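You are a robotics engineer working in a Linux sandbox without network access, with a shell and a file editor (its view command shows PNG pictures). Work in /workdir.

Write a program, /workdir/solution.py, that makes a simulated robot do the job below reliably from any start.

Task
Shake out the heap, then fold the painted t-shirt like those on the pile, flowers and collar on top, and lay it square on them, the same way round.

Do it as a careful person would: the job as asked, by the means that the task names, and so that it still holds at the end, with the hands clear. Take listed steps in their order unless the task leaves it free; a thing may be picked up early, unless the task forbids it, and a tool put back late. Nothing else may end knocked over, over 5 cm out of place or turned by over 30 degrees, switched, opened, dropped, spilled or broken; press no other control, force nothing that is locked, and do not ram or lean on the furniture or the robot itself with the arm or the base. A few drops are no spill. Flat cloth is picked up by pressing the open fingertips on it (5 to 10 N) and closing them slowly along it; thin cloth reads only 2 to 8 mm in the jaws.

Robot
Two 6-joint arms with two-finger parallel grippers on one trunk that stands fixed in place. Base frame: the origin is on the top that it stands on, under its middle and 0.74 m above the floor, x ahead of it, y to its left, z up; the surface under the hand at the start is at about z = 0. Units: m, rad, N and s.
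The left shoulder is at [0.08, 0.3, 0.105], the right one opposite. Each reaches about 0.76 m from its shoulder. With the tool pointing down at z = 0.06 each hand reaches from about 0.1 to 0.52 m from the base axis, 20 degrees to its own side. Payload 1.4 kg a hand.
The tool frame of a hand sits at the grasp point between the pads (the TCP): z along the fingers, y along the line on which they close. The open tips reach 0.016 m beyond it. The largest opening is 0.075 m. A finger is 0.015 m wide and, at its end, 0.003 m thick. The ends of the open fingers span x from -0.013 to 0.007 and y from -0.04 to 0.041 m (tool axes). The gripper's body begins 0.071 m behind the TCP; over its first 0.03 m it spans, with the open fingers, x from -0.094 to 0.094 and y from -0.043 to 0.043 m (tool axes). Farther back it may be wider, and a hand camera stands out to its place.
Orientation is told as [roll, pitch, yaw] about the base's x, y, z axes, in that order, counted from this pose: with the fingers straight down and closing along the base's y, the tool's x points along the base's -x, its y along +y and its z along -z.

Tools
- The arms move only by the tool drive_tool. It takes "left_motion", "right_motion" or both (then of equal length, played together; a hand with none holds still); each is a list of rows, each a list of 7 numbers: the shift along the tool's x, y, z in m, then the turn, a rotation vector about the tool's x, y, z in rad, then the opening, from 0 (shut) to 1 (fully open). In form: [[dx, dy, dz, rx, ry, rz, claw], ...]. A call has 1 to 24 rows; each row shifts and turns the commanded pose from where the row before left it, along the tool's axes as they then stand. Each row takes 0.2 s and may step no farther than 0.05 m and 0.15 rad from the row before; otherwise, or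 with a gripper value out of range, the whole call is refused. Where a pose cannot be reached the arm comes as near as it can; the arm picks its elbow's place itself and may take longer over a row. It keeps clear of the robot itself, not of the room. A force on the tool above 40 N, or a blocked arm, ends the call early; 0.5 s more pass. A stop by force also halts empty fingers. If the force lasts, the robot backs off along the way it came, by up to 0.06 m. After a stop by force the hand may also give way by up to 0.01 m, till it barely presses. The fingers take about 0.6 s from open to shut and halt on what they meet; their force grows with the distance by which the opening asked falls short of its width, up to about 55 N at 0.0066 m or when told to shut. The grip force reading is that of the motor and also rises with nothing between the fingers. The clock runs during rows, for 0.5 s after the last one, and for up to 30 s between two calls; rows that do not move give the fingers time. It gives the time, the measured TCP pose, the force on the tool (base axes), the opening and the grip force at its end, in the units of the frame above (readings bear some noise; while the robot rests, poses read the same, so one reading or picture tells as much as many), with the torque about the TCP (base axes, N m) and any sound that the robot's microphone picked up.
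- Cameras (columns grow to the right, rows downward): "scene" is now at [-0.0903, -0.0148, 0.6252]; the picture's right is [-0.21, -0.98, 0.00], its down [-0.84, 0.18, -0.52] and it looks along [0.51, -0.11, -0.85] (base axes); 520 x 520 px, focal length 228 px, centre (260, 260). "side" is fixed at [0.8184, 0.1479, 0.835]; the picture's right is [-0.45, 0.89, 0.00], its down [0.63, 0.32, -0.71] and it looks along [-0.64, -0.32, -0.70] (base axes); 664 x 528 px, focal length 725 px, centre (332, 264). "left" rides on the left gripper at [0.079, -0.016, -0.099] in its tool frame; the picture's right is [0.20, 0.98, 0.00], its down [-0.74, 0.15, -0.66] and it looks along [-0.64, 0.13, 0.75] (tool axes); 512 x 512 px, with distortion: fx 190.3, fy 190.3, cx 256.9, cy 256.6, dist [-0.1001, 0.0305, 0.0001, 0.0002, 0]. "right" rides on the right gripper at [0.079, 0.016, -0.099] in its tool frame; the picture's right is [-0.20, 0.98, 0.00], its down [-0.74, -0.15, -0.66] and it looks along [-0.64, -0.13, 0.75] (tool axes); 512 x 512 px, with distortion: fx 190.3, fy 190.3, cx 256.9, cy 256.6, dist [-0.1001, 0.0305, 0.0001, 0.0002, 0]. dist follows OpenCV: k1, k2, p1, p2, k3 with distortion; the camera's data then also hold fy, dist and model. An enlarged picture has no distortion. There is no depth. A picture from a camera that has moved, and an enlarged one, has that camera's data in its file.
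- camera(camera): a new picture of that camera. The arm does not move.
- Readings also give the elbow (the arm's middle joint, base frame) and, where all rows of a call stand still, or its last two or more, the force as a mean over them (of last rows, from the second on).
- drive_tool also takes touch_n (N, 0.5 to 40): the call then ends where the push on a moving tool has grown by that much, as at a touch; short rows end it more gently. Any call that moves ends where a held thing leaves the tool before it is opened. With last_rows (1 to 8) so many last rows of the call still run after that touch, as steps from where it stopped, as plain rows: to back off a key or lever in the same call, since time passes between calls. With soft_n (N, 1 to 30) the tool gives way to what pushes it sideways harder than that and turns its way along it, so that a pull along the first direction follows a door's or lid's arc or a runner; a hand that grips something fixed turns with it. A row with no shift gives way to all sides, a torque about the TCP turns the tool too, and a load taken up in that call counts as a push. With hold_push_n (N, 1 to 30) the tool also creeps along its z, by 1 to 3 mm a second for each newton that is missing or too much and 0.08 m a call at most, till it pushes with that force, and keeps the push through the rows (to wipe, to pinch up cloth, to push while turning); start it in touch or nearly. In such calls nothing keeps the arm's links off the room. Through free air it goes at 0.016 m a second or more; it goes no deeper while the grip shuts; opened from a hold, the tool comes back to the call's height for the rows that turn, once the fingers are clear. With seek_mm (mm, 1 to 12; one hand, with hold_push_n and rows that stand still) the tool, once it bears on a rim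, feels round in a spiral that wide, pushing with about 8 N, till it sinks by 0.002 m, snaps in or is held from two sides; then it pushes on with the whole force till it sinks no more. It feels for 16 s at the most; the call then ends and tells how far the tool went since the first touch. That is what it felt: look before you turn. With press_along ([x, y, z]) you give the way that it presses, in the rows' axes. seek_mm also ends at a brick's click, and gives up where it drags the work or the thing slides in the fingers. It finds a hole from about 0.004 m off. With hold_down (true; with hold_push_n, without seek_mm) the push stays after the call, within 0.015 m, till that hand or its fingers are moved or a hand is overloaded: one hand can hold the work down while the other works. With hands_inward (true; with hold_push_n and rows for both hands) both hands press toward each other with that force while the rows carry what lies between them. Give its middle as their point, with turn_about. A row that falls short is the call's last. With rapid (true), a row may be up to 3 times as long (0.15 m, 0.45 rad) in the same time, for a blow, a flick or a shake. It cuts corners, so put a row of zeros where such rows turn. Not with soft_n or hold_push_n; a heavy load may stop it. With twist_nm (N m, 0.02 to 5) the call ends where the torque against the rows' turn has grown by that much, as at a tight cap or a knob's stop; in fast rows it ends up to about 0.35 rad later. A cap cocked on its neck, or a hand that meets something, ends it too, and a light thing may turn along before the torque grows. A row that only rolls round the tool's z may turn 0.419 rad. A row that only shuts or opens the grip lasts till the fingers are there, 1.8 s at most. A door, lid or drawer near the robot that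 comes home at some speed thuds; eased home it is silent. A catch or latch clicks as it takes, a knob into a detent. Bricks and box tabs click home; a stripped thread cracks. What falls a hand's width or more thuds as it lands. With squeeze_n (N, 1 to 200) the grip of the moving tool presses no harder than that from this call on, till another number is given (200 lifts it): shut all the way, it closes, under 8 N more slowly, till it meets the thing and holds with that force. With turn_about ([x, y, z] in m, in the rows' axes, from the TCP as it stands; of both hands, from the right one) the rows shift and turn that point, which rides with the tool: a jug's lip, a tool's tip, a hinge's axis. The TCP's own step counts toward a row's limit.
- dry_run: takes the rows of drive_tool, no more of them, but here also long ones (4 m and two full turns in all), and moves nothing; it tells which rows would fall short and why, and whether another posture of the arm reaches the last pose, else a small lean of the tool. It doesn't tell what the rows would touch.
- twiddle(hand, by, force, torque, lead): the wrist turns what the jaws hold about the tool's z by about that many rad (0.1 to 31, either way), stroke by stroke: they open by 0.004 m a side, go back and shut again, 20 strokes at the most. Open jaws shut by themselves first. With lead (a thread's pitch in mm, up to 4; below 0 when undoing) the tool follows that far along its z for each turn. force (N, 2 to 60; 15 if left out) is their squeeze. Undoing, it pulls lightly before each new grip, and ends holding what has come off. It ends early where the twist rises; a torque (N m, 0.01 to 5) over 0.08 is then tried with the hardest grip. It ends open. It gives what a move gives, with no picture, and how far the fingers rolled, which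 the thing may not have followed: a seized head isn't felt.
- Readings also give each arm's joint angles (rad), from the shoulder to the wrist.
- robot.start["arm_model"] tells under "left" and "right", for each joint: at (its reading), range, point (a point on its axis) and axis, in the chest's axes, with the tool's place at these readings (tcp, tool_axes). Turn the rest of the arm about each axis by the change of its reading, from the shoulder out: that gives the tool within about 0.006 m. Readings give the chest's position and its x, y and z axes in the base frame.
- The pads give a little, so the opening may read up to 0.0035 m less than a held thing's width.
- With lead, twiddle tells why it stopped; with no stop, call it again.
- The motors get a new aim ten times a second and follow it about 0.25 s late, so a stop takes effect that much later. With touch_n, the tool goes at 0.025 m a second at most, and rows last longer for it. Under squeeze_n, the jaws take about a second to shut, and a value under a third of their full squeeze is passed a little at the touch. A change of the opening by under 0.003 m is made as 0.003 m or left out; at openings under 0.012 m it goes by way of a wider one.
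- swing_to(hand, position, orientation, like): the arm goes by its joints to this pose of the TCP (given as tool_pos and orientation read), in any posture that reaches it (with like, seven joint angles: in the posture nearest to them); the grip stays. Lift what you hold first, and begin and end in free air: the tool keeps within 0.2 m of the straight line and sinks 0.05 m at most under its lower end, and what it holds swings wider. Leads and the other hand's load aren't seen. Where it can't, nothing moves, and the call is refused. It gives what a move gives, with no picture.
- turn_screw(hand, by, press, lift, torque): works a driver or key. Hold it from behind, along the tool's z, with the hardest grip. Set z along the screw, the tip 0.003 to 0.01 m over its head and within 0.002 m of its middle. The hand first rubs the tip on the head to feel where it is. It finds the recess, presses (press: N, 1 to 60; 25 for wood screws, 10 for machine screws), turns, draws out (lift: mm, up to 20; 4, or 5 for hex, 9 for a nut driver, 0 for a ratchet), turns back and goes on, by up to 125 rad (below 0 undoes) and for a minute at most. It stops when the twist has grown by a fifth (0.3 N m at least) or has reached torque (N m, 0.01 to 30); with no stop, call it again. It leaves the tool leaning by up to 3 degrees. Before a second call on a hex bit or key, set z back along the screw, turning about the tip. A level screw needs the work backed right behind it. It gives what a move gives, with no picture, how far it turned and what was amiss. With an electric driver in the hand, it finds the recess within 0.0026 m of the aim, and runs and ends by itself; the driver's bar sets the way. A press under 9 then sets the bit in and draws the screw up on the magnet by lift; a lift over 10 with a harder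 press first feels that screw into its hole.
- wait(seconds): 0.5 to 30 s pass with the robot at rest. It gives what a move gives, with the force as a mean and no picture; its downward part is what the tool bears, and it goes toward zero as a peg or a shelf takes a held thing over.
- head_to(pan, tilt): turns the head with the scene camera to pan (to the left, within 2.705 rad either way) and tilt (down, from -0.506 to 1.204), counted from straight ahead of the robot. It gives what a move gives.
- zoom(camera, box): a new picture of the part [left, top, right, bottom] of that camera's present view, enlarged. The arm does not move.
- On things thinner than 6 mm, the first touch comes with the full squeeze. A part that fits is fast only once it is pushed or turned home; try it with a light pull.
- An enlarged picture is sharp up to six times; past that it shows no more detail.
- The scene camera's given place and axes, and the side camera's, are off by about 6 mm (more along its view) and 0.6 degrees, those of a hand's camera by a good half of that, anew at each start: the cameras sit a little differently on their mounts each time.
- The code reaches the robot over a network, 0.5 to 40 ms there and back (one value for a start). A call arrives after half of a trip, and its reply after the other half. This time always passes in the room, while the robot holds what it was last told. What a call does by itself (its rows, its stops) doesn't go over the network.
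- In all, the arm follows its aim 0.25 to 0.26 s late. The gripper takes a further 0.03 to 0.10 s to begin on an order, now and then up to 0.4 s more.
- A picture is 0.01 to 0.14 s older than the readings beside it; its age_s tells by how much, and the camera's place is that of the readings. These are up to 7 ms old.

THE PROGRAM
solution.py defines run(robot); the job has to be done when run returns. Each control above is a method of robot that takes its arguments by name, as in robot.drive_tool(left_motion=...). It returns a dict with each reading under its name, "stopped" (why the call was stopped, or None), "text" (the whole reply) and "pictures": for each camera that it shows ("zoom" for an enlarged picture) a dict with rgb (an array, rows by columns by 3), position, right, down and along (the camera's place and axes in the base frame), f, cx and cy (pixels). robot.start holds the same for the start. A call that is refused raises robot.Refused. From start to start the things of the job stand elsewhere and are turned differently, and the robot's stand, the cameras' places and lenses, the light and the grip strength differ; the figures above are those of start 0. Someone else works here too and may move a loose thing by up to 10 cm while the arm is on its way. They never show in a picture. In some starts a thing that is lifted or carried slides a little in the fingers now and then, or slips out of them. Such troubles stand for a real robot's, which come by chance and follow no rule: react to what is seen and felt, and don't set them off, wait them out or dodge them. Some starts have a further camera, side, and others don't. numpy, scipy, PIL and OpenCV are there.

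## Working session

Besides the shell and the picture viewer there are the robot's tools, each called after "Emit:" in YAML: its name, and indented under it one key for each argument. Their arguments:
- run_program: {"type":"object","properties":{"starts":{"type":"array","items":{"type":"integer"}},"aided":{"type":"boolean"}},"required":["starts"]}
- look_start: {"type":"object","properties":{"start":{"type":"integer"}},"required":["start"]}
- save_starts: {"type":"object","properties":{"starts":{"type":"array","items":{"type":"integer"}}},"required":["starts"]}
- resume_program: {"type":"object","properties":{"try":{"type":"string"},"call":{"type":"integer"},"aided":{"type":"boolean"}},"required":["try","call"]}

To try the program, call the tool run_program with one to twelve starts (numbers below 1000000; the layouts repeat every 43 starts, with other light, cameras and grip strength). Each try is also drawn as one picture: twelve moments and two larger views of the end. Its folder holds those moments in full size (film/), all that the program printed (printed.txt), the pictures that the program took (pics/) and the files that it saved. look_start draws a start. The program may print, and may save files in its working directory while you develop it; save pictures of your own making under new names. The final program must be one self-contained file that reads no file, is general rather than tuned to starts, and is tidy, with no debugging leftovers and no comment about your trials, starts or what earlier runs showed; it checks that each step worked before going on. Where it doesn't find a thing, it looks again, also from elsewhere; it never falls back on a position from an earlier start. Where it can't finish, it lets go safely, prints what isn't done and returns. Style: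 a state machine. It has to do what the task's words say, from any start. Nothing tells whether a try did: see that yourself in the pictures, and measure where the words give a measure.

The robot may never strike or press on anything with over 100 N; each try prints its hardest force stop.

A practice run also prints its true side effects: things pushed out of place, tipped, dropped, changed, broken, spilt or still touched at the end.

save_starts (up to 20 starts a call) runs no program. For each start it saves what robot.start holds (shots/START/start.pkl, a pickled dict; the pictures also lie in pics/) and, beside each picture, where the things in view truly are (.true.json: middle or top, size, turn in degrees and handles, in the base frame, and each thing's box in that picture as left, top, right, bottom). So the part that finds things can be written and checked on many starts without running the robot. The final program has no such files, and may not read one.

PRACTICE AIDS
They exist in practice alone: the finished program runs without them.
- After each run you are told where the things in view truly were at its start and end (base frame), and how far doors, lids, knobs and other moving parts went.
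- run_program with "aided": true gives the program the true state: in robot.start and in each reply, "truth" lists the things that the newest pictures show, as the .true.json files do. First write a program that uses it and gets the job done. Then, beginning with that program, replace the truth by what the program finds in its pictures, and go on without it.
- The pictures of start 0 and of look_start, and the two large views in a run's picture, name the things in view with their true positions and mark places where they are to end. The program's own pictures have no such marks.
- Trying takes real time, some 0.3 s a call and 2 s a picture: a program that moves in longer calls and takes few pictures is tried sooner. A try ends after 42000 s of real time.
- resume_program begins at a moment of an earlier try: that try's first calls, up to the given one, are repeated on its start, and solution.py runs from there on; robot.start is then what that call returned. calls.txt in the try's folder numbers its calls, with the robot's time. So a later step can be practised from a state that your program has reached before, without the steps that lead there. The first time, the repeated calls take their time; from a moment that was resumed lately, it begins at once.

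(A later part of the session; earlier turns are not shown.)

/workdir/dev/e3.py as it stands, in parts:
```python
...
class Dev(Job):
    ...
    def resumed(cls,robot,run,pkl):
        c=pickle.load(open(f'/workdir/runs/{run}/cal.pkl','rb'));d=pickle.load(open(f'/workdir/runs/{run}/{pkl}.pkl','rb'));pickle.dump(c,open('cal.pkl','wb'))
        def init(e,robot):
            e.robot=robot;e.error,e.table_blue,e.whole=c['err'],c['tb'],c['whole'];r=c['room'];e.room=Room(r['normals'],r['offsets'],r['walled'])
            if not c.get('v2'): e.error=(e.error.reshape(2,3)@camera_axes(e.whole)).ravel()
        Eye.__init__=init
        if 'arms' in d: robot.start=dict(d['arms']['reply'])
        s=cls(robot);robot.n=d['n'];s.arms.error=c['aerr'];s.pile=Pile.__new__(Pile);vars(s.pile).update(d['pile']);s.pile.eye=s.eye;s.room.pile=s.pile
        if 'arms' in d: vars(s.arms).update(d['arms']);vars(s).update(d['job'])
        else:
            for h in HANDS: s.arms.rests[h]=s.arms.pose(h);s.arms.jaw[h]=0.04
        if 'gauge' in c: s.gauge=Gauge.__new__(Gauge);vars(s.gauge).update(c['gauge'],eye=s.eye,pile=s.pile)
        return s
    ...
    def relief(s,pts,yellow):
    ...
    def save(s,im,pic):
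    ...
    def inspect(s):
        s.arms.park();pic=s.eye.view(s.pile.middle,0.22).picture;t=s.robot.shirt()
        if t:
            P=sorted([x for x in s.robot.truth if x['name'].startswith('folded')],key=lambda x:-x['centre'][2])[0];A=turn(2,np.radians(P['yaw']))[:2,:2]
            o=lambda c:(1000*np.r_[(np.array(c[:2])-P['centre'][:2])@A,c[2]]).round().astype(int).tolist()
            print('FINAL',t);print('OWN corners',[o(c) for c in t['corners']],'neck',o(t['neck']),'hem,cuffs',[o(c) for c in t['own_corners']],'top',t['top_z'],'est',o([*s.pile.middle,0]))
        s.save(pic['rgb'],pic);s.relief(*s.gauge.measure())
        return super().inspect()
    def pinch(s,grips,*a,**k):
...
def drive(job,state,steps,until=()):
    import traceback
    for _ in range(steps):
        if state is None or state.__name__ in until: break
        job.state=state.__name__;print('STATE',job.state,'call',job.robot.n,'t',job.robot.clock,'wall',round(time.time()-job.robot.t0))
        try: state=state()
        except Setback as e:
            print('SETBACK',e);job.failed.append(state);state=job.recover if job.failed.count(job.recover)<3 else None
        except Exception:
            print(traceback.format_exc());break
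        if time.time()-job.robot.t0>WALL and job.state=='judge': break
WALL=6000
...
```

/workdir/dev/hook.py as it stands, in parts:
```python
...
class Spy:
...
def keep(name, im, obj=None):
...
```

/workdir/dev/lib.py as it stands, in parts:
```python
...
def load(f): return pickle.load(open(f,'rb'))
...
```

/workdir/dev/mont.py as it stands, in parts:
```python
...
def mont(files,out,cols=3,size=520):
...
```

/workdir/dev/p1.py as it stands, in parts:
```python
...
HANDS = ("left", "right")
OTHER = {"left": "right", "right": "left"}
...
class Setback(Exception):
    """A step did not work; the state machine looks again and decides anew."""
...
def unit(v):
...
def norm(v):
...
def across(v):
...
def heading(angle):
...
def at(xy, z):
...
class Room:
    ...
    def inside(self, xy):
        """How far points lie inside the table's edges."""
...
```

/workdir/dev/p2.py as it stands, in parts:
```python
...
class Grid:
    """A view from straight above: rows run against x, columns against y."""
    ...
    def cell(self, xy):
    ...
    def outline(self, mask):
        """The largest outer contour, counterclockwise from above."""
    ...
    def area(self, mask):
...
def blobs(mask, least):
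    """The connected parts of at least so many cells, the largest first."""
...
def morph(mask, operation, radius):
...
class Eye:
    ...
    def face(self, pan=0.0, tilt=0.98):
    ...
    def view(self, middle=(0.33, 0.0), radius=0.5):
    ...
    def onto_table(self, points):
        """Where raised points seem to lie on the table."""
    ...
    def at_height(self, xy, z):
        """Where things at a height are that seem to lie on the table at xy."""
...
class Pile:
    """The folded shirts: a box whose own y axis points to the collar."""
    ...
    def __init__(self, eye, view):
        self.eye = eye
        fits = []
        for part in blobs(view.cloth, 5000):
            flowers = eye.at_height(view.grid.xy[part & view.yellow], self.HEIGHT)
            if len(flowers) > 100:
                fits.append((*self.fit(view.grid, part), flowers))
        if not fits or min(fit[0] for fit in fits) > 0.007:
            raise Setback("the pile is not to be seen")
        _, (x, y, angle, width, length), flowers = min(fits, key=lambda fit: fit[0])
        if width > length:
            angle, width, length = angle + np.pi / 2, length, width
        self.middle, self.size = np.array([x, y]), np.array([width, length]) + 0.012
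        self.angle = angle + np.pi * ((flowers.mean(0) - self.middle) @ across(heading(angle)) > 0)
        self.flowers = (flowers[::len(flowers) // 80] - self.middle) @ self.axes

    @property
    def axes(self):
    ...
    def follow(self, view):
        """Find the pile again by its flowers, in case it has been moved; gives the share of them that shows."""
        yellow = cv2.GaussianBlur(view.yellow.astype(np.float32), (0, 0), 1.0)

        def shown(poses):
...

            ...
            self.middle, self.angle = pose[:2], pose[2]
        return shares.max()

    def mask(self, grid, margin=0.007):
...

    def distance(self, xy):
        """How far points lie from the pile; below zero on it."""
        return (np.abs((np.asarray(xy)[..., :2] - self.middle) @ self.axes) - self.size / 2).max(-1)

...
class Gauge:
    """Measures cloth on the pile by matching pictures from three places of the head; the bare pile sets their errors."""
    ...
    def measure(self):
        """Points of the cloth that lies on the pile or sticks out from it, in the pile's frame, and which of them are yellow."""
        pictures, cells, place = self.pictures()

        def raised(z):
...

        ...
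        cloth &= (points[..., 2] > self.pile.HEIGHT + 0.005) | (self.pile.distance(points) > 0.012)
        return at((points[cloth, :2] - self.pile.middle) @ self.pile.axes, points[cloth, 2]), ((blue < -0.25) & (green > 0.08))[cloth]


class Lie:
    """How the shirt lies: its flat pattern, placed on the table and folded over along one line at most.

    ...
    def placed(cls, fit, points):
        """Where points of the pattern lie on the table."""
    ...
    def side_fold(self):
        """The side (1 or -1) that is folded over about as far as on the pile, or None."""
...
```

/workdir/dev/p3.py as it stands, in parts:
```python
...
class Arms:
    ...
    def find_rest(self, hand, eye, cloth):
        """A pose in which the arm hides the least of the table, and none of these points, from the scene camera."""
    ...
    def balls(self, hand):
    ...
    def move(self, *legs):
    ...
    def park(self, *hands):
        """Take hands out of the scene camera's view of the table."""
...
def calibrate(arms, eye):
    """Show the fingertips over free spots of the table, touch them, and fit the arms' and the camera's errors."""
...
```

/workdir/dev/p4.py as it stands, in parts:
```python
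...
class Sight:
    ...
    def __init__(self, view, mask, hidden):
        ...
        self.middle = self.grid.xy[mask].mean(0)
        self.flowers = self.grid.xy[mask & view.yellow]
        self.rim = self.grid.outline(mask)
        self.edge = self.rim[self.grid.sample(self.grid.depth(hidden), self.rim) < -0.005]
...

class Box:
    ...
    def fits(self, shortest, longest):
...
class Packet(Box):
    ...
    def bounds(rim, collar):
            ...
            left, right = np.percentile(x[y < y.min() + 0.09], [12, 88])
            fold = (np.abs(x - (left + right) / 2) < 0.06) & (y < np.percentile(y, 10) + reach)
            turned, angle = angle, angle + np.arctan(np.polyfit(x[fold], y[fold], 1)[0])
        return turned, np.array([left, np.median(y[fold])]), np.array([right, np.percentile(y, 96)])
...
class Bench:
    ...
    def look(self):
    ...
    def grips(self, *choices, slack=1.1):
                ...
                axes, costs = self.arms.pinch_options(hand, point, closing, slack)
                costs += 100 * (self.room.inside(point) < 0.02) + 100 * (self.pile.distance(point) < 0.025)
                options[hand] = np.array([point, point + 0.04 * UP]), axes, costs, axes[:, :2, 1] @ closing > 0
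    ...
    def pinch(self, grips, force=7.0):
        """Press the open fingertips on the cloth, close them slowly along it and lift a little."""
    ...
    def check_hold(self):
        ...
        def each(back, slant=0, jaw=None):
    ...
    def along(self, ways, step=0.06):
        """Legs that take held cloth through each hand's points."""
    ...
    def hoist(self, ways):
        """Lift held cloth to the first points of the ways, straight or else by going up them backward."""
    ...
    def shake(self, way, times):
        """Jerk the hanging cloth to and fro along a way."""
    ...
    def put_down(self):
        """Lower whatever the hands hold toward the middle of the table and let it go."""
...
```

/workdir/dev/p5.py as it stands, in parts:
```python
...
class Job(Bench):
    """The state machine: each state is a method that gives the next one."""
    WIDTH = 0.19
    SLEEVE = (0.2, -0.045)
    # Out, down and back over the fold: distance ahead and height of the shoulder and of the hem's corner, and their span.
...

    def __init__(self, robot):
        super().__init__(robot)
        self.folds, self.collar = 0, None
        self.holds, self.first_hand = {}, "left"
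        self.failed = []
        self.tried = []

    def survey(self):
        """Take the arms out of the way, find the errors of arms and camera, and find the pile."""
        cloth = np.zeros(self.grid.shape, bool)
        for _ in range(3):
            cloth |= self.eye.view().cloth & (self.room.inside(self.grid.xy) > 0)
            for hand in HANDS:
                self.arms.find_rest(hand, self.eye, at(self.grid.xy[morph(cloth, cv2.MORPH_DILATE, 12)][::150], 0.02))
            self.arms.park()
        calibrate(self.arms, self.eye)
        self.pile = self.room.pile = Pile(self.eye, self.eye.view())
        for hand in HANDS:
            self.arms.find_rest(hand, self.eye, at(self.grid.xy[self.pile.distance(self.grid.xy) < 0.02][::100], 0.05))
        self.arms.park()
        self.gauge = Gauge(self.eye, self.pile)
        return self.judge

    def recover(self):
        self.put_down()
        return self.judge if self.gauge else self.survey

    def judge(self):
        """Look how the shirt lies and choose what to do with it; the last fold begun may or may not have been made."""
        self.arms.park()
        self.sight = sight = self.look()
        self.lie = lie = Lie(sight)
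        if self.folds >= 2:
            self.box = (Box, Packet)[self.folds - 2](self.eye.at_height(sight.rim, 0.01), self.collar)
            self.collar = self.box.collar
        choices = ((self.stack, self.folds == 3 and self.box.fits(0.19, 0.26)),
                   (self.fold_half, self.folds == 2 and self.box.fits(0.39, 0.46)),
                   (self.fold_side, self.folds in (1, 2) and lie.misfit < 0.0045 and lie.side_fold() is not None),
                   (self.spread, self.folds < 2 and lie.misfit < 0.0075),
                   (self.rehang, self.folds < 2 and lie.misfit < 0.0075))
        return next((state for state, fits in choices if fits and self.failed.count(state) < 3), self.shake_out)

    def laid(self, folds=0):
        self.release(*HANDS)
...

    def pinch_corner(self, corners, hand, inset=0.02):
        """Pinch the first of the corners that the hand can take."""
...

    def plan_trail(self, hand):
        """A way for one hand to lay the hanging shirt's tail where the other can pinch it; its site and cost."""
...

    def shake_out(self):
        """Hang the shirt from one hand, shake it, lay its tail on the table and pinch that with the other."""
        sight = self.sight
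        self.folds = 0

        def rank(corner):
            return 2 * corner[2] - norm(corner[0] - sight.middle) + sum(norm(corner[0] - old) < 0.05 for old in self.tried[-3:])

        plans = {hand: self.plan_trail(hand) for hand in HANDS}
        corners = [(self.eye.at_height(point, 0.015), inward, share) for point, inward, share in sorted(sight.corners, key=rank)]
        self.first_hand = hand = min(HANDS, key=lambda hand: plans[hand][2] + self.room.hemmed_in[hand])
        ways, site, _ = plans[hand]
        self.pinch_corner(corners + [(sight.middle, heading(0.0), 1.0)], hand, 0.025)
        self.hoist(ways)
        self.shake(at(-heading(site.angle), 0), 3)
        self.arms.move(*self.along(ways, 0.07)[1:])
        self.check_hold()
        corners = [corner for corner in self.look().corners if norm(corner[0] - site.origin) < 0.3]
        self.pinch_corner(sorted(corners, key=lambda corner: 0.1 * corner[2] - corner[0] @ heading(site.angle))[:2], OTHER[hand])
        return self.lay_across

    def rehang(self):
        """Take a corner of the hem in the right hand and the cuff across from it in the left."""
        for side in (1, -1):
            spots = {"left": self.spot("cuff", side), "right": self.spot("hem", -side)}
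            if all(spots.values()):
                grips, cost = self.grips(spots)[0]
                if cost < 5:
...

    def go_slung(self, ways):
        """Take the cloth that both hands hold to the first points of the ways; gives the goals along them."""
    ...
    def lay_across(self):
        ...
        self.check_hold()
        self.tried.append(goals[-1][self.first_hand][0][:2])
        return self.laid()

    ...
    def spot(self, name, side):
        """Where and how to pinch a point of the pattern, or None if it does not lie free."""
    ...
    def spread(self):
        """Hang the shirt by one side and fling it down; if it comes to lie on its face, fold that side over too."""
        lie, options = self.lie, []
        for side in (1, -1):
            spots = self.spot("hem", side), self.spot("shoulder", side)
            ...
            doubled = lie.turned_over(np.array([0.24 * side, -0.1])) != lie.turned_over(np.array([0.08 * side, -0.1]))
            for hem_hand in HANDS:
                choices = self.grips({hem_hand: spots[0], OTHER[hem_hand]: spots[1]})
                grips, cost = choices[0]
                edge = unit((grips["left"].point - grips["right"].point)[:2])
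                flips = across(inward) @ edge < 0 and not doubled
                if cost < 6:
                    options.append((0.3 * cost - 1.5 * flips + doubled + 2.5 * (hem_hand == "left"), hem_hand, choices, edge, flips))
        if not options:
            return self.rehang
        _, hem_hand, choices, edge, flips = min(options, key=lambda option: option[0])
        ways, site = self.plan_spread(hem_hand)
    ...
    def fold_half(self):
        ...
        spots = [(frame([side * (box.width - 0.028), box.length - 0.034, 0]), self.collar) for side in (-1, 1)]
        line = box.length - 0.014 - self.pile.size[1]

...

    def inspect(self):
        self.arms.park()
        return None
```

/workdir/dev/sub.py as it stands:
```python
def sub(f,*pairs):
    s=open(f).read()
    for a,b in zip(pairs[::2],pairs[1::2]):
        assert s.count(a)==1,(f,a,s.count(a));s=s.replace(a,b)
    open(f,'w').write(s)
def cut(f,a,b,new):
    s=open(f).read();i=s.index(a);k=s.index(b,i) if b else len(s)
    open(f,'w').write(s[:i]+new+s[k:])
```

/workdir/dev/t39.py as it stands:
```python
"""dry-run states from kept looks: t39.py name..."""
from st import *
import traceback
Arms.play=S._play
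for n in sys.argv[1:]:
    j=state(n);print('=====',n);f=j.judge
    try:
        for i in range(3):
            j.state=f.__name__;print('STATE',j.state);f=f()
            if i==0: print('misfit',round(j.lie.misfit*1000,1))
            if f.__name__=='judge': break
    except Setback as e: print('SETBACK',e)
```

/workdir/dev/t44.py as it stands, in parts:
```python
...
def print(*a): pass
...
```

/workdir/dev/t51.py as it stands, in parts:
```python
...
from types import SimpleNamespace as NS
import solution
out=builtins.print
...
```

```bash
cd /workdir/dev && cat lib.py | head -20; sed -i 's/^import solution$//; s/^solution.print=.*/import t15;t15.print=lambda *a,**k:L.append(a)/' t51.py
(timeout 560 python3 t51.py r 0 1 7 15 16 17 18 19 20 23 32 > /tmp/a.txt 2>&1 &  timeout 560 python3 t51.py r 11 13 2 3 5 6 8 9 10 12 21 25 30 31 > /tmp/b.txt 2>&1; wait); cat /tmp/a.txt /tmp/b.txt | cut -c1-200
```

```text
import pickle,sys,glob,json,os
for f in sorted(glob.glob('/workdir/dev/p[0-9].py')): exec(open(f).read())
from mont import mont
np.set_printoptions(precision=3,suppress=True,linewidth=200)
def mkeye(run):
    d=pickle.load(open(run+'/cal.pkl','rb'));e=Eye.__new__(Eye)
    e.error,e.table_blue,e.whole=d['err'],d['tb'],d['whole'];r=d['room'];e.room=Room(r['normals'],r['offsets'],r['walled'])
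    return e
def load(f): return pickle.load(open(f,'rb'))
def start_of(r): return int(r.rstrip('/').split('start')[-1])
def true_pile(s): return max([t for t in json.load(open(f'/workdir/shots/{s}/pics/000_scene.true.json'))['things'] if t['name'].startswith('folded')],key=lambda t:t['centre'][2])
0 [ 0.255 -0.015] 20.0 cost 7.7 cloth 0.1 | ok 3.2/0.000 | ok 8.9/0.000 route#1 (1, True, array([ 0.29 , -0.15 ,  1.047]), np.float64(6.8))
1 [ 0.225 -0.015] 15.0 cost 10.3 cloth 0.5 | ok 2.6/0.000 | ok 4.0/0.000 route#1 (1, True, array([ 0.255, -0.15 ,  1.047]), np.float64(6.1))
7 [0.24 0.  ] 15.0 cost 15.0 cloth 2.2 | ok 3.4/0.000 | ok 2.8/0.000 route#1 (1, True, array([ 0.185, -0.08 ,  1.833]), np.float64(3.7))
15 [0.225 0.   ] 10.0 cost 18.7 cloth 1.5 | ok 4.8/0.000 | ok 2.5/0.000 route#1 (1, True, array([ 0.185, -0.115,  1.833]), np.float64(2.9))
16 [ 0.255 -0.015] 20.0 cost 8.1 cloth 0.4 | ok 3.2/0.000 | ok 9.1/0.000 route#1 (1, True, array([ 0.29 , -0.15 ,  0.785]), np.float64(7.1))
17 [ 0.225 -0.03 ] 15.0 cost 12.2 cloth 0.2 | ok 2.7/0.001 | ok 6.2/0.001 route#1 (1, True, array([ 0.255, -0.15 ,  0.785]), np.float64(5.9))
18 [ 0.255 -0.045] 15.0 cost 7.6 cloth 0.0 | ok 2.4/0.000 | ok 4.1/0.000 route#1 (1, True, array([ 0.185, -0.15 ,  2.094]), np.float64(4.0))
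19 [0.24 0.  ] 15.0 cost 8.6 cloth 0.2 | ok 3.4/0.000 | ok 4.3/0.000 route#1 (1, True, array([ 0.255, -0.15 ,  0.785]), np.float64(6.4))
20 [0.21 0.06] -25.0 cost 25.0 cloth 1.5 | FAIL -1.0/-1.000 | ok 2.3/0.000 route#1 (1, True, array([ 0.185, -0.115,  1.833]), np.float64(2.7))
23 [0.24  0.015] 10.0 cost 14.0 cloth 1.3 | ok 4.7/0.000 | ok 3.2/0.002 route#1 (1, True, array([ 0.185, -0.08 ,  1.833]), np.float64(3.5))
32 [ 0.255 -0.045] 15.0 cost 7.1 cloth 0.4 | ok 2.4/0.000 | ok 4.1/0.000 route#1 (1, True, array([ 0.22 , -0.15 ,  2.094]), np.float64(2.7))
11 [0.255 0.015] 20.0 cost 5.8 cloth 0.0 | ok 3.3/0.000 | ok 2.4/0.000 route#1 (-1, True, array([ 0.36 , -0.045, -2.356]), np.float64(1.7))
13 [0.27 0.03] 10.0 cost 4.7 cloth 0.2 | ok 5.4/0.000 | ok 1.9/0.000 route#1 (-1, True, array([ 0.29, -0.01, -2.88]), np.float64(1.4))
2 [ 0.255 -0.03 ] 25.0 cost 9.0 cloth 0.3 | ok 2.9/0.000 | ok 19.9/0.014 route#1 (1, True, array([ 0.395, -0.115,  2.88 ]), np.float64(1.1))
3 [0.285 0.015] 25.0 cost 6.1 cloth 0.9 | ok 2.6/0.000 | ok 6.4/0.003 route#4 (-1, True, array([ 0.36 , -0.08 , -3.142]), np.float64(3.3))
5 [0.285 0.045] 30.0 cost 7.3 cloth 0.1 | ok 4.0/0.000 | ok 3.5/0.000 route#1 (-1, True, array([ 0.36 , -0.08 ,  2.618]), np.float64(2.9))
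6 [ 0.255 -0.03 ] 30.0 cost 13.1 cloth 0.7 | ok 3.1/0.000 | ok 3.4/0.001 route#1 (-1, True, array([ 0.36, -0.15,  2.88]), np.float64(2.6))
8 [0.285 0.045] 30.0 cost 9.1 cloth 0.3 | ok 4.0/0.000 | ok 3.2/0.000 route#1 (-1, True, array([ 0.395, -0.08 ,  2.618]), np.float64(3.5))
9 [0.3   0.015] 40.0 cost 13.7 cloth 2.3 | ok 1.9/0.000 | ok 3.3/0.000 route#2 (-1, True, array([ 0.395, -0.08 , -2.618]), np.float64(1.9))
10 [0.285 0.   ] 35.0 cost 15.8 cloth 1.4 | ok 5.8/0.000 | ok 3.2/0.000 route#1 (-1, True, array([ 0.395, -0.115,  2.618]), np.float64(3.8))
12 [0.285 0.045] 30.0 cost 9.3 cloth 0.1 | ok 4.1/0.000 | ok 3.2/0.000 route#1 (-1, True, array([ 0.395, -0.08 ,  2.618]), np.float64(4.4))
21 [0.285 0.03 ] 25.0 cost 6.0 cloth 0.0 | ok 3.5/0.000 | ok 4.0/0.000 route#1 (-1, True, array([ 0.36 , -0.08 , -3.142]), np.float64(1.6))
25 [0.285 0.03 ] 25.0 cost 9.1 cloth 0.4 | ok 3.5/0.000 | ok 4.1/0.002 route#1 (-1, True, array([ 0.395, -0.115,  2.618]), np.float64(3.7))
30 [ 0.255 -0.03 ] 30.0 cost 7.7 cloth 0.1 | ok 3.1/0.000 | ok 3.0/0.000 route#1 (-1, True, array([ 0.395, -0.115, -2.88 ]), np.float64(1.0))
31 [ 0.255 -0.03 ] 30.0 cost 8.8 cloth 0.4 | ok 3.1/0.000 | ok 4.7/0.000 route#4 (-1, True, array([ 0.325, -0.08 , -3.142]), np.float64(3.1))
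```

```bash
cd /workdir/dev && python3 -c "
from mont import mont;import cv2
mont([cv2.imread(f'/tmp/site{s}.png') for s in (7,15,20,23,9,10,6,13)],'m.png',4,400)"
```

```text
(no output)
```

View /workdir/dev/m.png

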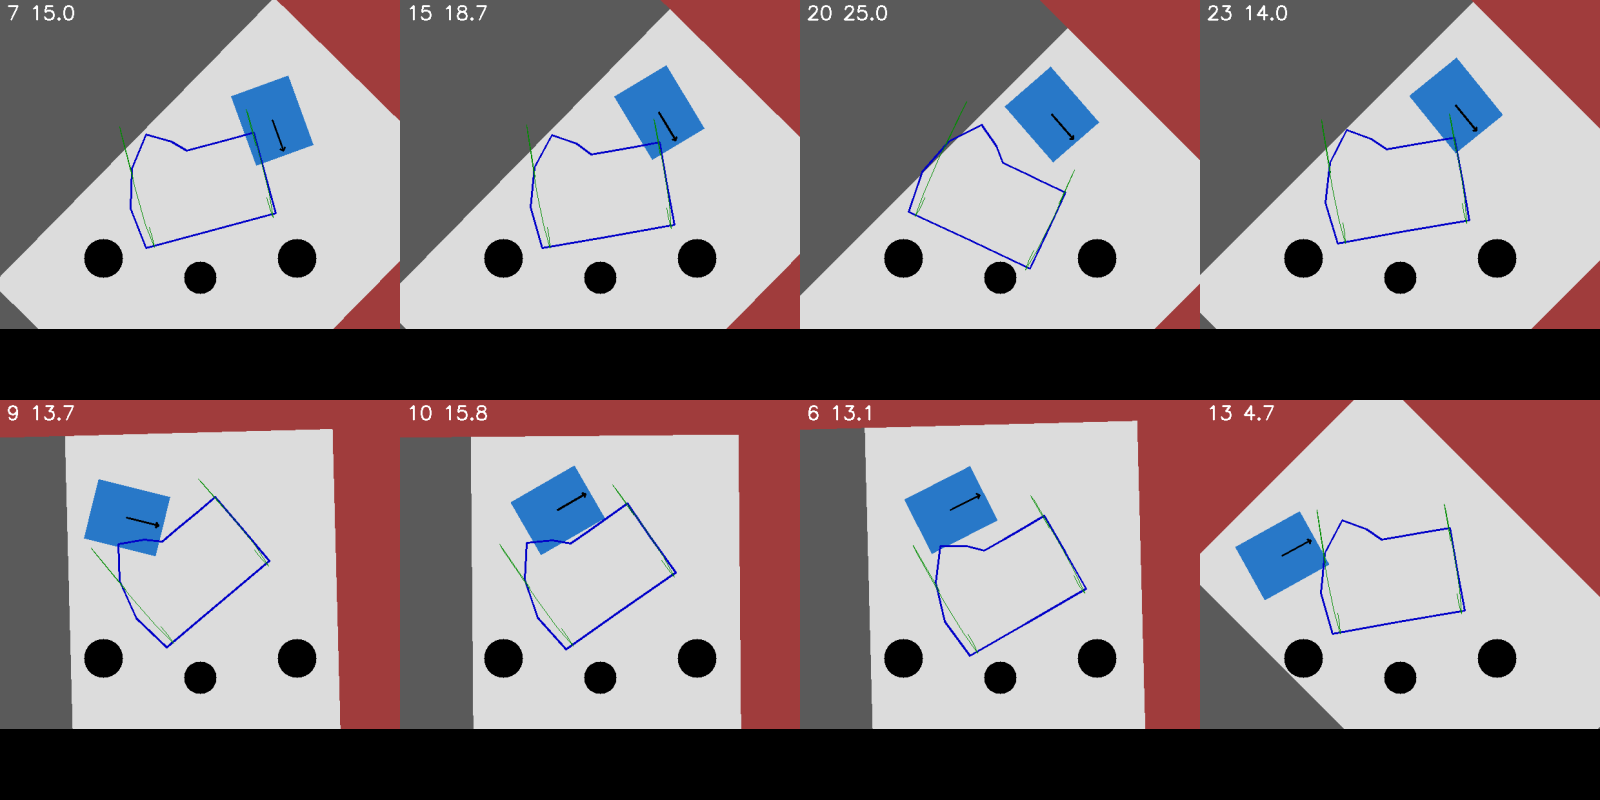

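```bash
cd /workdir/dev && python3 - <<'E'
from sub import *
sub('p2.py','''        """Find the pile again by its flowers, in case it has been moved; gives the share of them that shows."""''',
'''        """Find the pile again by its flowers, in case it has been moved, and note whether they are covered."""''',
'''        return shares.max()
''','''        self.covered = shares.max() < 0.3
''',
'''        self.flowers = (flowers[::len(flowers) // 80] - self.middle) @ self.axes
''','''        self.flowers, self.covered = (flowers[::len(flowers) // 80] - self.middle) @ self.axes, False
''',
'''class Lie:
''','''class Verdict:
    """The cloth on the pile as the gauge has measured it: what keeps it from being neat, and where it can be taken."""
    GRID = Grid((-0.25, 0.25), (-0.25, 0.25), 0.0025)
    SIDES = heading(np.arange(4) * np.pi / 2)

    def __init__(self, pile, points, yellow):
        grid = self.GRID
        cells = tuple(np.round(grid.cell(points)).astype(int).clip(0, grid.shape[0] - 1).T)
        mask = np.zeros(grid.shape, bool)
        mask[cells] = True
        parts = blobs(morph(morph(mask, cv2.MORPH_CLOSE, 2), cv2.MORPH_OPEN, 3), 1200)
        if not parts:
            raise Setback("the shirt is not on the pile")
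        self.pile, self.rim, own = pile, grid.outline(parts[0]), parts[0][cells]
        self.points, flowers = points[own], points[own & yellow, :2]
        reaches = self.rim @ self.SIDES.T
        outer = (reaches - np.percentile(reaches, 90, axis=0)).argmax(1)
        edges = np.array([np.median(reaches[outer == k, k]) for k in range(4)])
        self.offsets = edges - np.tile(pile.size, 2) / 2
        self.bulges = reaches.max(0) - edges
        self.fill = grid.area(parts[0]) / np.prod(edges[:2] + edges[2:])
        self.top = np.percentile(self.points[:, 2], 98)
        self.flowers = np.abs(flowers.mean(0) - pile.flowers.mean(0)).max() if len(flowers) > 300 else np.inf
        self.measures = {"its edges are not on those of the pile": np.abs(self.offsets).max() / 0.02,
                         "it is not of the pile's size": np.abs(self.offsets[:2] + self.offsets[2:]).max() / 0.022,
                         "a part of it sticks out": self.bulges.max() / 0.016,
                         "it is not square": (1 - self.fill) / 0.1,
                         "it is not smooth": (self.top - pile.HEIGHT) / 0.055,
                         "its flowers do not show as on the pile": self.flowers / 0.04}

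    def flaws(self):
        return [flaw for flaw, measure in self.measures.items() if not measure <= 1]

    def holds(self):
        """Points on the cloth near its corners, with the way inward at each."""
        middle, pile = self.points[:, :2].mean(0), self.pile
        for way in heading(np.pi / 4 + np.arange(8) * np.pi / 4):
            tip = self.rim[(self.rim @ way).argmax()]
            inward = unit(middle - tip)
            point = tip + 0.035 * inward
            xy = pile.middle + pile.axes @ point
            if not -0.015 < pile.distance(xy) < 0.025:
                yield at(xy, (pile.HEIGHT + 0.004) * (pile.distance(xy) < 0)), pile.axes @ inward


class Lie:
''')
E
cat > t52.py <<'E'
exec(open('lib.py').read())
for f in sys.argv[1:]:
    pts,yl,truth,pd=load(f);p=Pile.__new__(Pile);vars(p).update(pd)
    try: v=Verdict(p,pts,yl)
    except Setback as e: print(f,e);continue
    print(f[8:],'off',(v.offsets*1000).round(),'bulge',(v.bulges*1000).round(),'fill %.2f top %.3f'%(v.fill,v.top),'fl',yl.sum(),(pts[yl,:2].mean(0)-p.flowers.mean(0)).round(3),'size',p.size,np.round(list(v.measures.values()),1))
E
python3 t52.py ../runs/0[78]*/k*_relief.pkl; grep -h FINAL ../runs/084_start13/log.txt
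```

```text
078_start8/k007_relief.pkl off [ 15. -16. -30.   1.] bulge [ 5.  5. 13. 13.] fill 0.98 top 0.090 fl 1336 [ 0.024 -0.032] size [0.201 0.222] [1.5 0.7 0.8 0.2 0.9 0.8]
079_start13/k007_relief.pkl off [  7.  15. -18. -20.] bulge [ 7. 10. 10.  3.] fill 1.02 top 0.083 fl 1454 [-0.003  0.034] size [0.197 0.224] [ 1.   0.5  0.6 -0.2  0.7  0.8]
080_start17/k007_relief.pkl off [ 25. -18. -30.  -2.] bulge [ 8. 12. 10. 11.] fill 0.99 top 0.093 fl 1088 [ 0.02  -0.021] size [0.194 0.226] [1.5 0.9 0.8 0.1 0.9 0.5]
081_start1/k007_relief.pkl off [ 20. -37. -45.   0.] bulge [ 8.  8. 20. 18.] fill 0.97 top 0.122 fl 25 [-0.042  0.031] size [0.194 0.224] [2.2 1.7 1.3 0.3 1.5 inf]
083_start8/k007_relief.pkl off [ 10.  -9. -30.  -1.] bulge [ 5.  5. 15. 10.] fill 1.00 top 0.090 fl 1087 [ 0.026 -0.032] size [0.201 0.222] [ 1.5  0.9  0.9 -0.   0.9  0.8]
084_start13/k007_relief.pkl off [  9.  -2. -18. -20.] bulge [13.  5. 15.  3.] fill 1.01 top 0.085 fl 1315 [-0.002 -0.   ] size [0.197 0.224] [ 1.   1.   0.9 -0.1  0.8  0.1]
085_start17/k007_relief.pkl off [ 35. -26. -32.   9.] bulge [ 5.  8. 23.  5.] fill 0.97 top 0.085 fl 1188 [ 0.025 -0.032] size [0.194 0.226] [1.8 0.7 1.4 0.3 0.8 0.8]
086_start1/k007_relief.pkl off [-12. -42. -45.  25.] bulge [15.  7. 25. 32.] fill 0.98 top 0.120 fl 0 [nan nan] size [0.194 0.224] [2.2 2.6 2.  0.2 1.4 inf]
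FINAL {'name': 'painted t-shirt', 'centre': [0.369, 0.377, 0.055], 'corners': [[0.253, 0.412, 0.056], [0.353, 0.24, 0.046], [0.496, 0.317, 0.048], [0.406, 0.502, 0.059]], 'top_z': 0.08, 'own_corners': [[0.425, 0.292, 0.052], [0.4, 0.275, 0.053], [0.357, 0.378, 0.047], [0.408, 0.422, 0.05]], 'lies_open': 0.28, 'neck': [0.427, 0.3, 0.053]}/workdir/dev/t52.py:6: RuntimeWarning: Mean of empty slice.
  print(f[8:],'off',(v.offsets*1000).round(),'bulge',(v.bulges*1000).round(),'fill %.2f top %.3f'%(v.fill,v.top),'fl',yl.sum(),(pts[yl,:2].mean(0)-p.flowers.mean(0)).round(3),'size',p.size,np.round(list(v.measures.values()),1))
numpy/_core/_methods.py:136: RuntimeWarning: invalid value encountered in divide
  ret = um.true_divide(
```

```bash
cd /workdir/dev && python3 - <<'E'
from sub import *
sub('p2.py','np.array([width, length]) + 0.012','np.array([width + 0.005, length + 0.016])',
'''        """Points of the cloth that lies on the pile or sticks out from it, in the pile's frame, and which of them are yellow."""
''','''        """Points of the cloth on the pile or sticking out from it, in the pile's frame, and which of them are yellow.

        The far flank cannot be seen, and is taken to fill half of the space hidden behind the top.
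        """
''',
'''        return at((points[cloth, :2] - self.pile.middle) @ self.pile.axes, points[cloth, 2]), ((blue < -0.25) & (green > 0.08))[cloth]
''','''        sunk = [raised(points[..., 2:] - share * (points[..., 2:] - self.pile.HEIGHT).clip(0))[cloth] for share in (0, 0.15, 0.3, 0.45)]
        points, yellow = np.vstack(sunk), ((blue < -0.25) & (green > 0.08))[cloth]
        return at((points[:, :2] - self.pile.middle) @ self.pile.axes, points[:, 2]), np.pad(yellow, (0, 3 * len(yellow)))
''')
sub('p4.py','''            fold = (np.abs(x - (left + right) / 2) < 0.06) & (y < np.percentile(y, 10) + reach)
''','''            central = np.abs(x - (left + right) / 2) < 0.06
            fold = central & (y < np.percentile(y[central], 15) + reach)
''',
'''        self.flowers = self.grid.xy[mask & view.yellow]
''','',
'''                costs += 100 * (self.room.inside(point) < 0.02) + 100 * (self.pile.distance(point) < 0.025)''',
'''                costs += 100 * (self.room.inside(point) < 0.02) + 100 * (self.pile.distance(point) < 0.025 and point[2] < self.pile.HEIGHT)''')
cut('p5.py','    def __init__(self, robot):','    def laid(','''    def __init__(self, robot):
        super().__init__(robot)
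        self.folds, self.collar, self.holds = 0, None, {}
        self.corners, self.tried = [], []
        self.failed, self.undone = [], "the shirt is not folded"

    def run(self):
        """Go from state to state till the shirt lies neatly on the pile, or trying on makes no sense."""
        state = self.survey
        for _ in range(self.MOST_STEPS):
            try:
                state = state()
            except Exception as trouble:
                print(f"{state.__name__}: {trouble}")
                self.failed.append(state)
                state = self.recover if self.failed.count(state) < 8 else None
            if state is None:
                break
        if self.undone:
            for last_step in (self.put_down, self.arms.park):
                with suppress(Setback, self.arms.robot.Refused):
                    last_step()
            print("Not done:", self.undone)

    def rest_clear_of(self, points):
        for hand in HANDS:
            self.arms.find_rest(hand, self.eye, points)
        self.arms.park()

    def survey(self):
        """Take the arms out of the way, find the errors of arms and camera, and find the pile."""
        cloth = np.zeros(self.grid.shape, bool)
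        for _ in range(3):
            cloth |= self.eye.view().cloth & (self.room.inside(self.grid.xy) > 0)
            self.rest_clear_of(at(self.grid.xy[morph(cloth, cv2.MORPH_DILATE, 12)][::150], 0.02))
        calibrate(self.arms, self.eye)
        self.pile = self.room.pile = Pile(self.eye, self.eye.view())
        self.rest_clear_of(self.pile.points())
        self.gauge = Gauge(self.eye, self.pile)
        return self.judge

    def recover(self):
        self.put_down()
        return self.judge if self.gauge else self.search

    def search(self):
        """Turn the head and move the arms, to see the table from elsewhere."""
        self.failed.append(self.search)
        count = self.failed.count(self.search)
        if count > 4:
            return None
        self.eye.face(0.15 * count * (-1) ** count)
        hiding = [self.eye.onto_table(self.arms.balls(hand)[7:]) for hand in HANDS]
        self.rest_clear_of(np.vstack([at(np.vstack(hiding), 0), *([self.pile.points()] if self.pile else [])]))
        return self.judge if self.gauge else self.survey

    def judge(self):
        """Look how the shirt lies and choose what to do with it; the last fold begun may or may not have been made."""
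        self.arms.park()
        try:
            self.sight = sight = self.look()
        except Setback:
            return self.search if self.inspect in self.failed else self.inspect
        if self.pile.covered and self.inspect not in self.failed:
            return self.inspect
        self.lie = lie = Lie(sight)
        if self.folds >= 2:
            self.box = (Box, Packet)[self.folds - 2](self.eye.at_height(sight.rim, 0.01), self.collar)
            self.collar = self.box.collar
        choices = ((self.stack, self.folds == 3 and self.box.fits(0.205, 0.27)),
                   (self.fold_half, self.folds == 2 and self.box.fits(0.39, 0.46)),
                   (self.fold_side, self.folds in (1, 2) and lie.misfit < 0.0045 and lie.side_fold() is not None),
                   (self.spread, self.folds < 2 and lie.misfit < 0.0075),
                   (self.rehang, self.folds < 2 and lie.misfit < 0.0075))
        return next((state for state, fits in choices if fits and self.failed.count(state) < 3), self.take_corner)

    @property
    def hem_hand(self):
        """The hand on whose side the hem must lie for the folded shirt to face as those on the pile do."""
        return "right" if self.pile.axes[1, 1] < 0 else "left"

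''')
cut('p5.py','    def pinch_corner(','    def plan_trail(','''    def pinch_corner(self, corners, hand):
        """Pinch the first of the corners that the hand can take, if any; a corner is a point and the way inward from it."""
        for point, inward in corners:
            choices = self.grips({hand: (point, across(inward))})
            grips, cost = min(choices, key=lambda choice: choice[1] + choice[0][hand].axes[:2, 0] @ inward)
            if cost < 5:
                self.tried.append(point[:2])
                self.holds[hand] = grips[hand].axes, inward
                self.pinch(grips)
                return True
        return False

    def take_first(self, corners):
        """Pinch one of each hand's corners, with that hand which can best lay the shirt out afterward."""
        self.folds, plans = 0, {hand: self.plan_trail(hand) for hand in HANDS}
        for hand in sorted(HANDS, key=lambda hand: plans[hand][2] + self.room.hemmed_in[hand]):
            if self.pinch_corner(corners[hand], hand):
                self.trail = hand, *plans[hand][:2]
                return self.shake_out
        raise Setback("no corner of the shirt is in reach")

    def take_corner(self):
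        """Pinch a corner of the shirt on the table: a far and sharp one, a new one, and if it can be told one that suits the hand."""
        sight, lie, corners = self.sight, self.lie, {}
        for hand in HANDS:
            wanted = lie.placed(lie.fit, np.array(lie.SPOTS["hem" if hand == self.hem_hand else "cuff"]) * [[1, 1], [-1, 1]])

            def rank(corner):
                suits = lie.misfit < 0.0075 and norm(wanted - corner[0]).min() < 0.05
                return 2 * corner[2] - norm(corner[0] - sight.middle) + sum(norm(corner[0] - old) < 0.05 for old in self.tried[-3:]) - 0.7 * suits

            corners[hand] = [(at(self.eye.at_height(point, 0.015) + 0.025 * inward, 0), inward) for point, inward, _ in sorted(sight.corners, key=rank)]
            corners[hand].append((at(sight.middle, 0), heading(0.0)))
        return self.take_first(corners)

    def take_off(self):
        """Pinch the shirt that lies amiss on the pile."""
        corners = sorted(self.verdict.holds(), key=lambda corner: sum(norm(corner[0][:2] - old) < 0.03 for old in self.tried[-3:]))
        return self.take_first(dict.fromkeys(HANDS, corners))

''')
cut('p5.py','    def shake_out(self):','    def go_slung(','''    def shake_out(self):
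        """Hang the shirt from one hand, shake it, lay its tail on the table and pinch that with the other."""
        hand, ways, site = self.trail
        self.undone = "the shirt is not folded"
        self.hoist(ways)
        self.shake(at(-heading(site.angle), 0), 3)
        self.arms.move(*self.along(ways, 0.07)[1:])
        self.check_hold()
        corners = sorted((corner for corner in self.look().corners if norm(corner[0] - site.origin) < 0.3),
                         key=lambda corner: 0.1 * corner[2] - corner[0] @ heading(site.angle))
        if not self.pinch_corner([(at(point + 0.02 * inward, 0), inward) for point, inward, _ in corners[:2]], OTHER[hand]):
            raise Setback("the shirt's tail is out of reach")
        return self.lay_across

    def rehang(self):
        """Take a corner of the hem in the hand that is to hold it, and the cuff across from it in the other."""
        for side in (1, -1):
            spots = {self.hem_hand: self.spot("hem", -side), OTHER[self.hem_hand]: self.spot("cuff", side)}
            if all(spots.values()):
                grips, cost = self.grips(spots)[0]
                if cost < 5:
                    self.folds, self.holds = 0, {hand: (grips[hand].axes, -across(spots[hand][1])) for hand in HANDS}
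                    self.pinch(grips)
                    return self.lay_across
        return self.take_corner

''')
sub('p5.py','''        self.tried.append(goals[-1][self.first_hand][0][:2])
''','''        self.tried += [point[:2] for point, _, _ in goals[-1].values()]
''',
'''        self.corners, self.tried = [], []
''','''        self.tried = []
''',
'''    WIDTH = 0.19
''','''    MOST_STEPS = 150
    WIDTH = 0.19
''',
'''        lie, options = self.lie, []
''','''        lie, hem_hand, options = self.lie, self.hem_hand, []
''',
'''            for hem_hand in HANDS:
                choices = self.grips({hem_hand: spots[0], OTHER[hem_hand]: spots[1]})
                grips, cost = choices[0]
                edge = unit((grips["left"].point - grips["right"].point)[:2])
                flips = across(inward) @ edge < 0 and not doubled
                if cost < 6:
                    options.append((0.3 * cost - 1.5 * flips + doubled + 2.5 * (hem_hand == "left"), hem_hand, choices, edge, flips))
''','''            choices = self.grips({hem_hand: spots[0], OTHER[hem_hand]: spots[1]})
            grips, cost = choices[0]
            edge = unit((grips["left"].point - grips["right"].point)[:2])
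            flips = across(inward) @ edge < 0 and not doubled
            if cost < 6:
                options.append((0.3 * cost - 1.5 * flips + doubled, choices, edge, flips))
''','_, hem_hand, choices, edge, flips = min','_, choices, edge, flips = min',
'line = box.length - 0.014 - self.pile.size[1]','line = box.length - 0.01 - self.pile.size[1]')
cut('p5.py','    def inspect(self):',None,'''    def inspect(self):
        """Measure the shirt on the pile, and take it off again unless it lies neatly."""
        self.arms.park()
        self.verdict = Verdict(self.pile, *self.gauge.measure())
        flaws = self.verdict.flaws()
        self.undone = flaws and "the shirt is on the pile, but " + ", ".join(flaws)
        return self.take_off if flaws else None
''')
sub('p2.py','''    def distance(self, xy):
        """How far points lie from the pile''','''    def points(self):
        """Points all over the top of the pile with one more shirt on it."""
        return at(self.middle + np.mgrid[-0.6:0.61:0.1, -0.6:0.61:0.1].reshape(2, -1).T * self.size @ self.axes.T, 0.05)

    def distance(self, xy):
        """How far points lie from the pile''')
sub('e3.py','''        s.save(pic['rgb'],pic);s.relief(*s.gauge.measure())
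        return super().inspect()''','''        s.save(pic['rgb'],pic);m=s.gauge.measure();s.relief(*m);s.gauge.measure=lambda:m
        try: o=super().inspect()
        finally: del s.gauge.measure
        v=s.verdict;print('CHECK off',(v.offsets*1000).round(),'bulge',(v.bulges*1000).round(),np.round(list(v.measures.values()),1),'OK' if o is None else 'REDO')
        return o''',
"s.pile.eye=s.eye;s.room.pile=s.pile","s.pile.eye=s.eye;s.room.pile=s.pile;s.pile.covered=False",
"state=job.recover if job.failed.count(job.recover)<3 else None","state=job.recover if job.failed.count(state)<8 else None")
E
cat > e5.py <<'E'
SNAP=False;WALL=3300
class X(Dev):
    def judge(s):
        o=super().judge()
        if s.folds>1 and o!=s.inspect: keep('top',s.eye.view(s.sight.middle,0.24 if s.folds<3 else 0.17).picture['rgb'])
        return o
def run(robot):
    job=X(Spy(robot))
    drive(job,job.survey,50)
E
./mk.sh e3.py e5.py; for n in 060_start4/k007_judge 060_start5/k011_judge 060_start1/k010_judge 060_start8/k001_judge; do timeout 200 python3 t39.py $n 2>&1 | cut -c1-150 | grep -vE 'course|lag|TRUTH' | head -14; done
```

```text
built
===== 060_start4/k007_judge
STATE judge
LOOK judge 2.6 area 0.092 pile [0.533 0.204] 192
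misfit 2.6
STATE spread
STATE rehang
===== 060_start5/k011_judge
STATE judge
LOOK judge 1.5 area 0.1 pile [0.603 0.168] 188
misfit 1.5
STATE spread
STATE rehang
===== 060_start1/k010_judge
STATE judge
LOOK judge 5.2 area 0.077 pile [ 0.518 -0.23 ] 154
misfit 5.2
STATE spread
STATE rehang
===== 060_start8/k001_judge
STATE judge
LOOK judge  area 0.037 pile [0.564 0.193] 204
misfit 10.3
STATE take_corner
SITE ['left'] [ 0.3   -0.015] -80.0 0.01 cpu 0.04
SITE ['right'] [0.3   0.135] 130.0 0.07 cpu 0.06
PINCH {'left': (array([0.168, 0.203]), array([-0.09,  0.05, -0.47]))}
STATE shake_out
LOOK shake_out  area 0.037 pile [0.564 0.193] 204
PINCH {'right': (array([0.312, 0.044]), array([ 0.  , -0.  , -0.88]))}
```

Emit:
run_program:
  starts: [2,16,11,9,18,23]
  aided: true

```text
start 2: the program ran to its end; ended at 332 s after 207 calls; force stops 0; side effects: none; picture: runs/088_start2/film.png
truly, at the start (base frame, m): painted t-shirt middle [0.194, 0.111, 0.028], its own corners (two of the hem, then the upper outer ends) [[0.149, 0.063, 0.002], [0.24, 0.049, 0.002], [0.278, 0.064, 0.001], [0.101, 0.109, 0.001]], the middle of its top edge [0.258, 0.19, 0.002], 20% lying open; folded blue t-shirt middle [0.542, 0.139, 0.031], turned 162.0 degrees; folded blue t-shirt middle [0.546, 0.131, 0.01], turned 159.0 degrees; pink painted ornament middle [0.412, -0.405, 0.56], turned -110.0 degrees
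truly, at the end (base frame, m): painted t-shirt middle [0.392, -0.019, 0.013], its own corners (two of the hem, then the upper outer ends) [[0.38, -0.261, 0.024], [0.547, -0.024, 0.002], [0.333, 0.236, 0.009], [0.378, -0.211, 0.019]], the middle of its top edge [0.428, 0.042, 0.021], 38% lying open; folded blue t-shirt middle [0.542, 0.139, 0.031], turned 162.0 degrees; folded blue t-shirt middle [0.546, 0.131, 0.01], turned 159.0 degrees; teal painted ornament middle [0.522, -0.405, 0.59], turned 180.0 degrees

start 16: the program ran to its end; ended at 326 s after 206 calls; force stops 0; side effects: none; picture: runs/088_start16/film.png
truly, at the start (base frame, m): painted t-shirt middle [0.273, -0.037, 0.027], its own corners (two of the hem, then the upper outer ends) [[0.282, -0.041, 0.001], [0.247, 0.005, 0.001], [0.223, 0.038, 0.002], [0.327, -0.111, 0.001]], the middle of its top edge [0.27, 0.07, 0.003], 24% lying open; folded blue t-shirt middle [0.535, -0.264, 0.031], turned 153.0 degrees; folded blue t-shirt middle [0.538, -0.272, 0.01], turned 150.0 degrees
truly, at the end (base frame, m): painted t-shirt middle [0.266, 0.012, 0.008], its own corners (two of the hem, then the upper outer ends) [[0.344, -0.179, 0.028], [0.292, -0.22, 0.022], [0.204, 0.1, 0.006], [0.289, 0.152, 0.022]], the middle of its top edge [0.212, 0.196, 0.004], 51% lying open; folded blue t-shirt middle [0.535, -0.264, 0.031], turned 153.0 degrees; folded blue t-shirt middle [0.538, -0.272, 0.01], turned 150.0 degrees

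start 11: the program ran to its end; ended at 358 s after 211 calls; force stops 0; side effects: none; picture: runs/088_start11/film.png
truly, at the start (base frame, m): painted t-shirt middle [0.187, 0.146, 0.027], its own corners (two of the hem, then the upper outer ends) [[0.182, 0.136, 0.001], [0.231, 0.168, 0.001], [0.266, 0.188, 0.002], [0.108, 0.098, 0.001]], the middle of its top edge [0.294, 0.139, 0.003], 24% lying open; folded blue t-shirt middle [0.38, 0.403, 0.031], turned -131.0 degrees; folded blue t-shirt middle [0.388, 0.404, 0.01], turned -134.0 degrees
truly, at the end (base frame, m): painted t-shirt middle [0.408, 0.126, 0.006], its own corners (two of the hem, then the upper outer ends) [[0.336, -0.12, 0.009], [0.617, 0.015, 0.003], [0.6, 0.295, 0.011], [0.16, 0.092, 0.013]], the middle of its top edge [0.406, 0.134, 0.008], 72% lying open; folded blue t-shirt middle [0.38, 0.403, 0.031], turned -131.0 degrees; folded blue t-shirt middle [0.388, 0.404, 0.01], turned -134.0 degrees

start 9: the program ran to its end; ended at 368 s after 219 calls; force stops 0; side effects: none; picture: runs/088_start9/film.png
truly, at the start (base frame, m): painted t-shirt middle [0.186, 0.112, 0.027], its own corners (two of the hem, then the upper outer ends) [[0.179, 0.104, 0.001], [0.234, 0.123, 0.001], [0.273, 0.135, 0.002], [0.099, 0.084, 0.001]], the middle of its top edge [0.289, 0.08, 0.003], 24% lying open; folded blue t-shirt middle [0.496, 0.227, 0.031], turned 166.0 degrees; folded blue t-shirt middle [0.5, 0.221, 0.01], turned 164.0 degrees
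truly, at the end (base frame, m): painted t-shirt middle [0.297, -0.114, 0.008], its own corners (two of the hem, then the upper outer ends) [[0.505, -0.271, 0.016], [0.476, -0.029, 0.002], [0.171, 0.066, 0.002], [0.368, -0.086, 0.001]], the middle of its top edge [0.146, -0.051, 0.002], 56% lying open; folded blue t-shirt middle [0.496, 0.227, 0.031], turned 166.0 degrees; folded blue t-shirt middle [0.5, 0.221, 0.01], turned 164.0 degrees

start 18: the program ran to its end; ended at 314 s after 211 calls; force stops 0; side effects: none; picture: runs/088_start18/film.png
truly, at the start (base frame, m): painted t-shirt middle [0.246, -0.032, 0.027], its own corners (two of the hem, then the upper outer ends) [[0.24, -0.04, 0.001], [0.294, -0.017, 0.001], [0.331, -0.002, 0.002], [0.162, -0.066, 0.001]], the middle of its top edge [0.351, -0.055, 0.003], 24% lying open; folded blue t-shirt middle [0.604, -0.247, 0.031], turned 135.0 degrees; folded blue t-shirt middle [0.605, -0.255, 0.01], turned 133.0 degrees
truly, at the end (base frame, m): painted t-shirt middle [0.24, -0.083, 0.011], its own corners (two of the hem, then the upper outer ends) [[0.359, 0.006, 0.003], [0.329, -0.276, 0.002], [0.243, -0.281, 0.006], [0.14, 0.121, 0.001]], the middle of its top edge [0.298, -0.039, 0.021], 45% lying open; folded blue t-shirt middle [0.604, -0.247, 0.031], turned 135.0 degrees; folded blue t-shirt middle [0.605, -0.255, 0.01], turned 133.0 degrees

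start 23: the program ran to its end; ended at 326 s after 229 calls; force stops 0; side effects: none; picture: runs/088_start23/film.png
truly, at the start (base frame, m): painted t-shirt middle [0.247, -0.033, 0.027], its own corners (two of the hem, then the upper outer ends) [[0.241, -0.042, 0.001], [0.293, -0.014, 0.001], [0.329, 0.003, 0.002], [0.165, -0.074, 0.001]], the middle of its top edge [0.353, -0.048, 0.003], 24% lying open; folded blue t-shirt middle [0.534, -0.173, 0.031], turned 129.0 degrees; folded blue t-shirt middle [0.533, -0.181, 0.01], turned 127.0 degrees
truly, at the end (base frame, m): painted t-shirt middle [0.241, 0.056, 0.012], its own corners (two of the hem, then the upper outer ends) [[0.295, 0.24, 0.002], [0.265, 0.295, 0.01], [0.368, -0.005, 0.007], [0.307, -0.108, 0.003]], the middle of its top edge [0.166, -0.125, 0.002], 43% lying open; folded blue t-shirt middle [0.534, -0.173, 0.031], turned 129.0 degrees; folded blue t-shirt middle [0.533, -0.181, 0.01], turned 127.0 degrees
```

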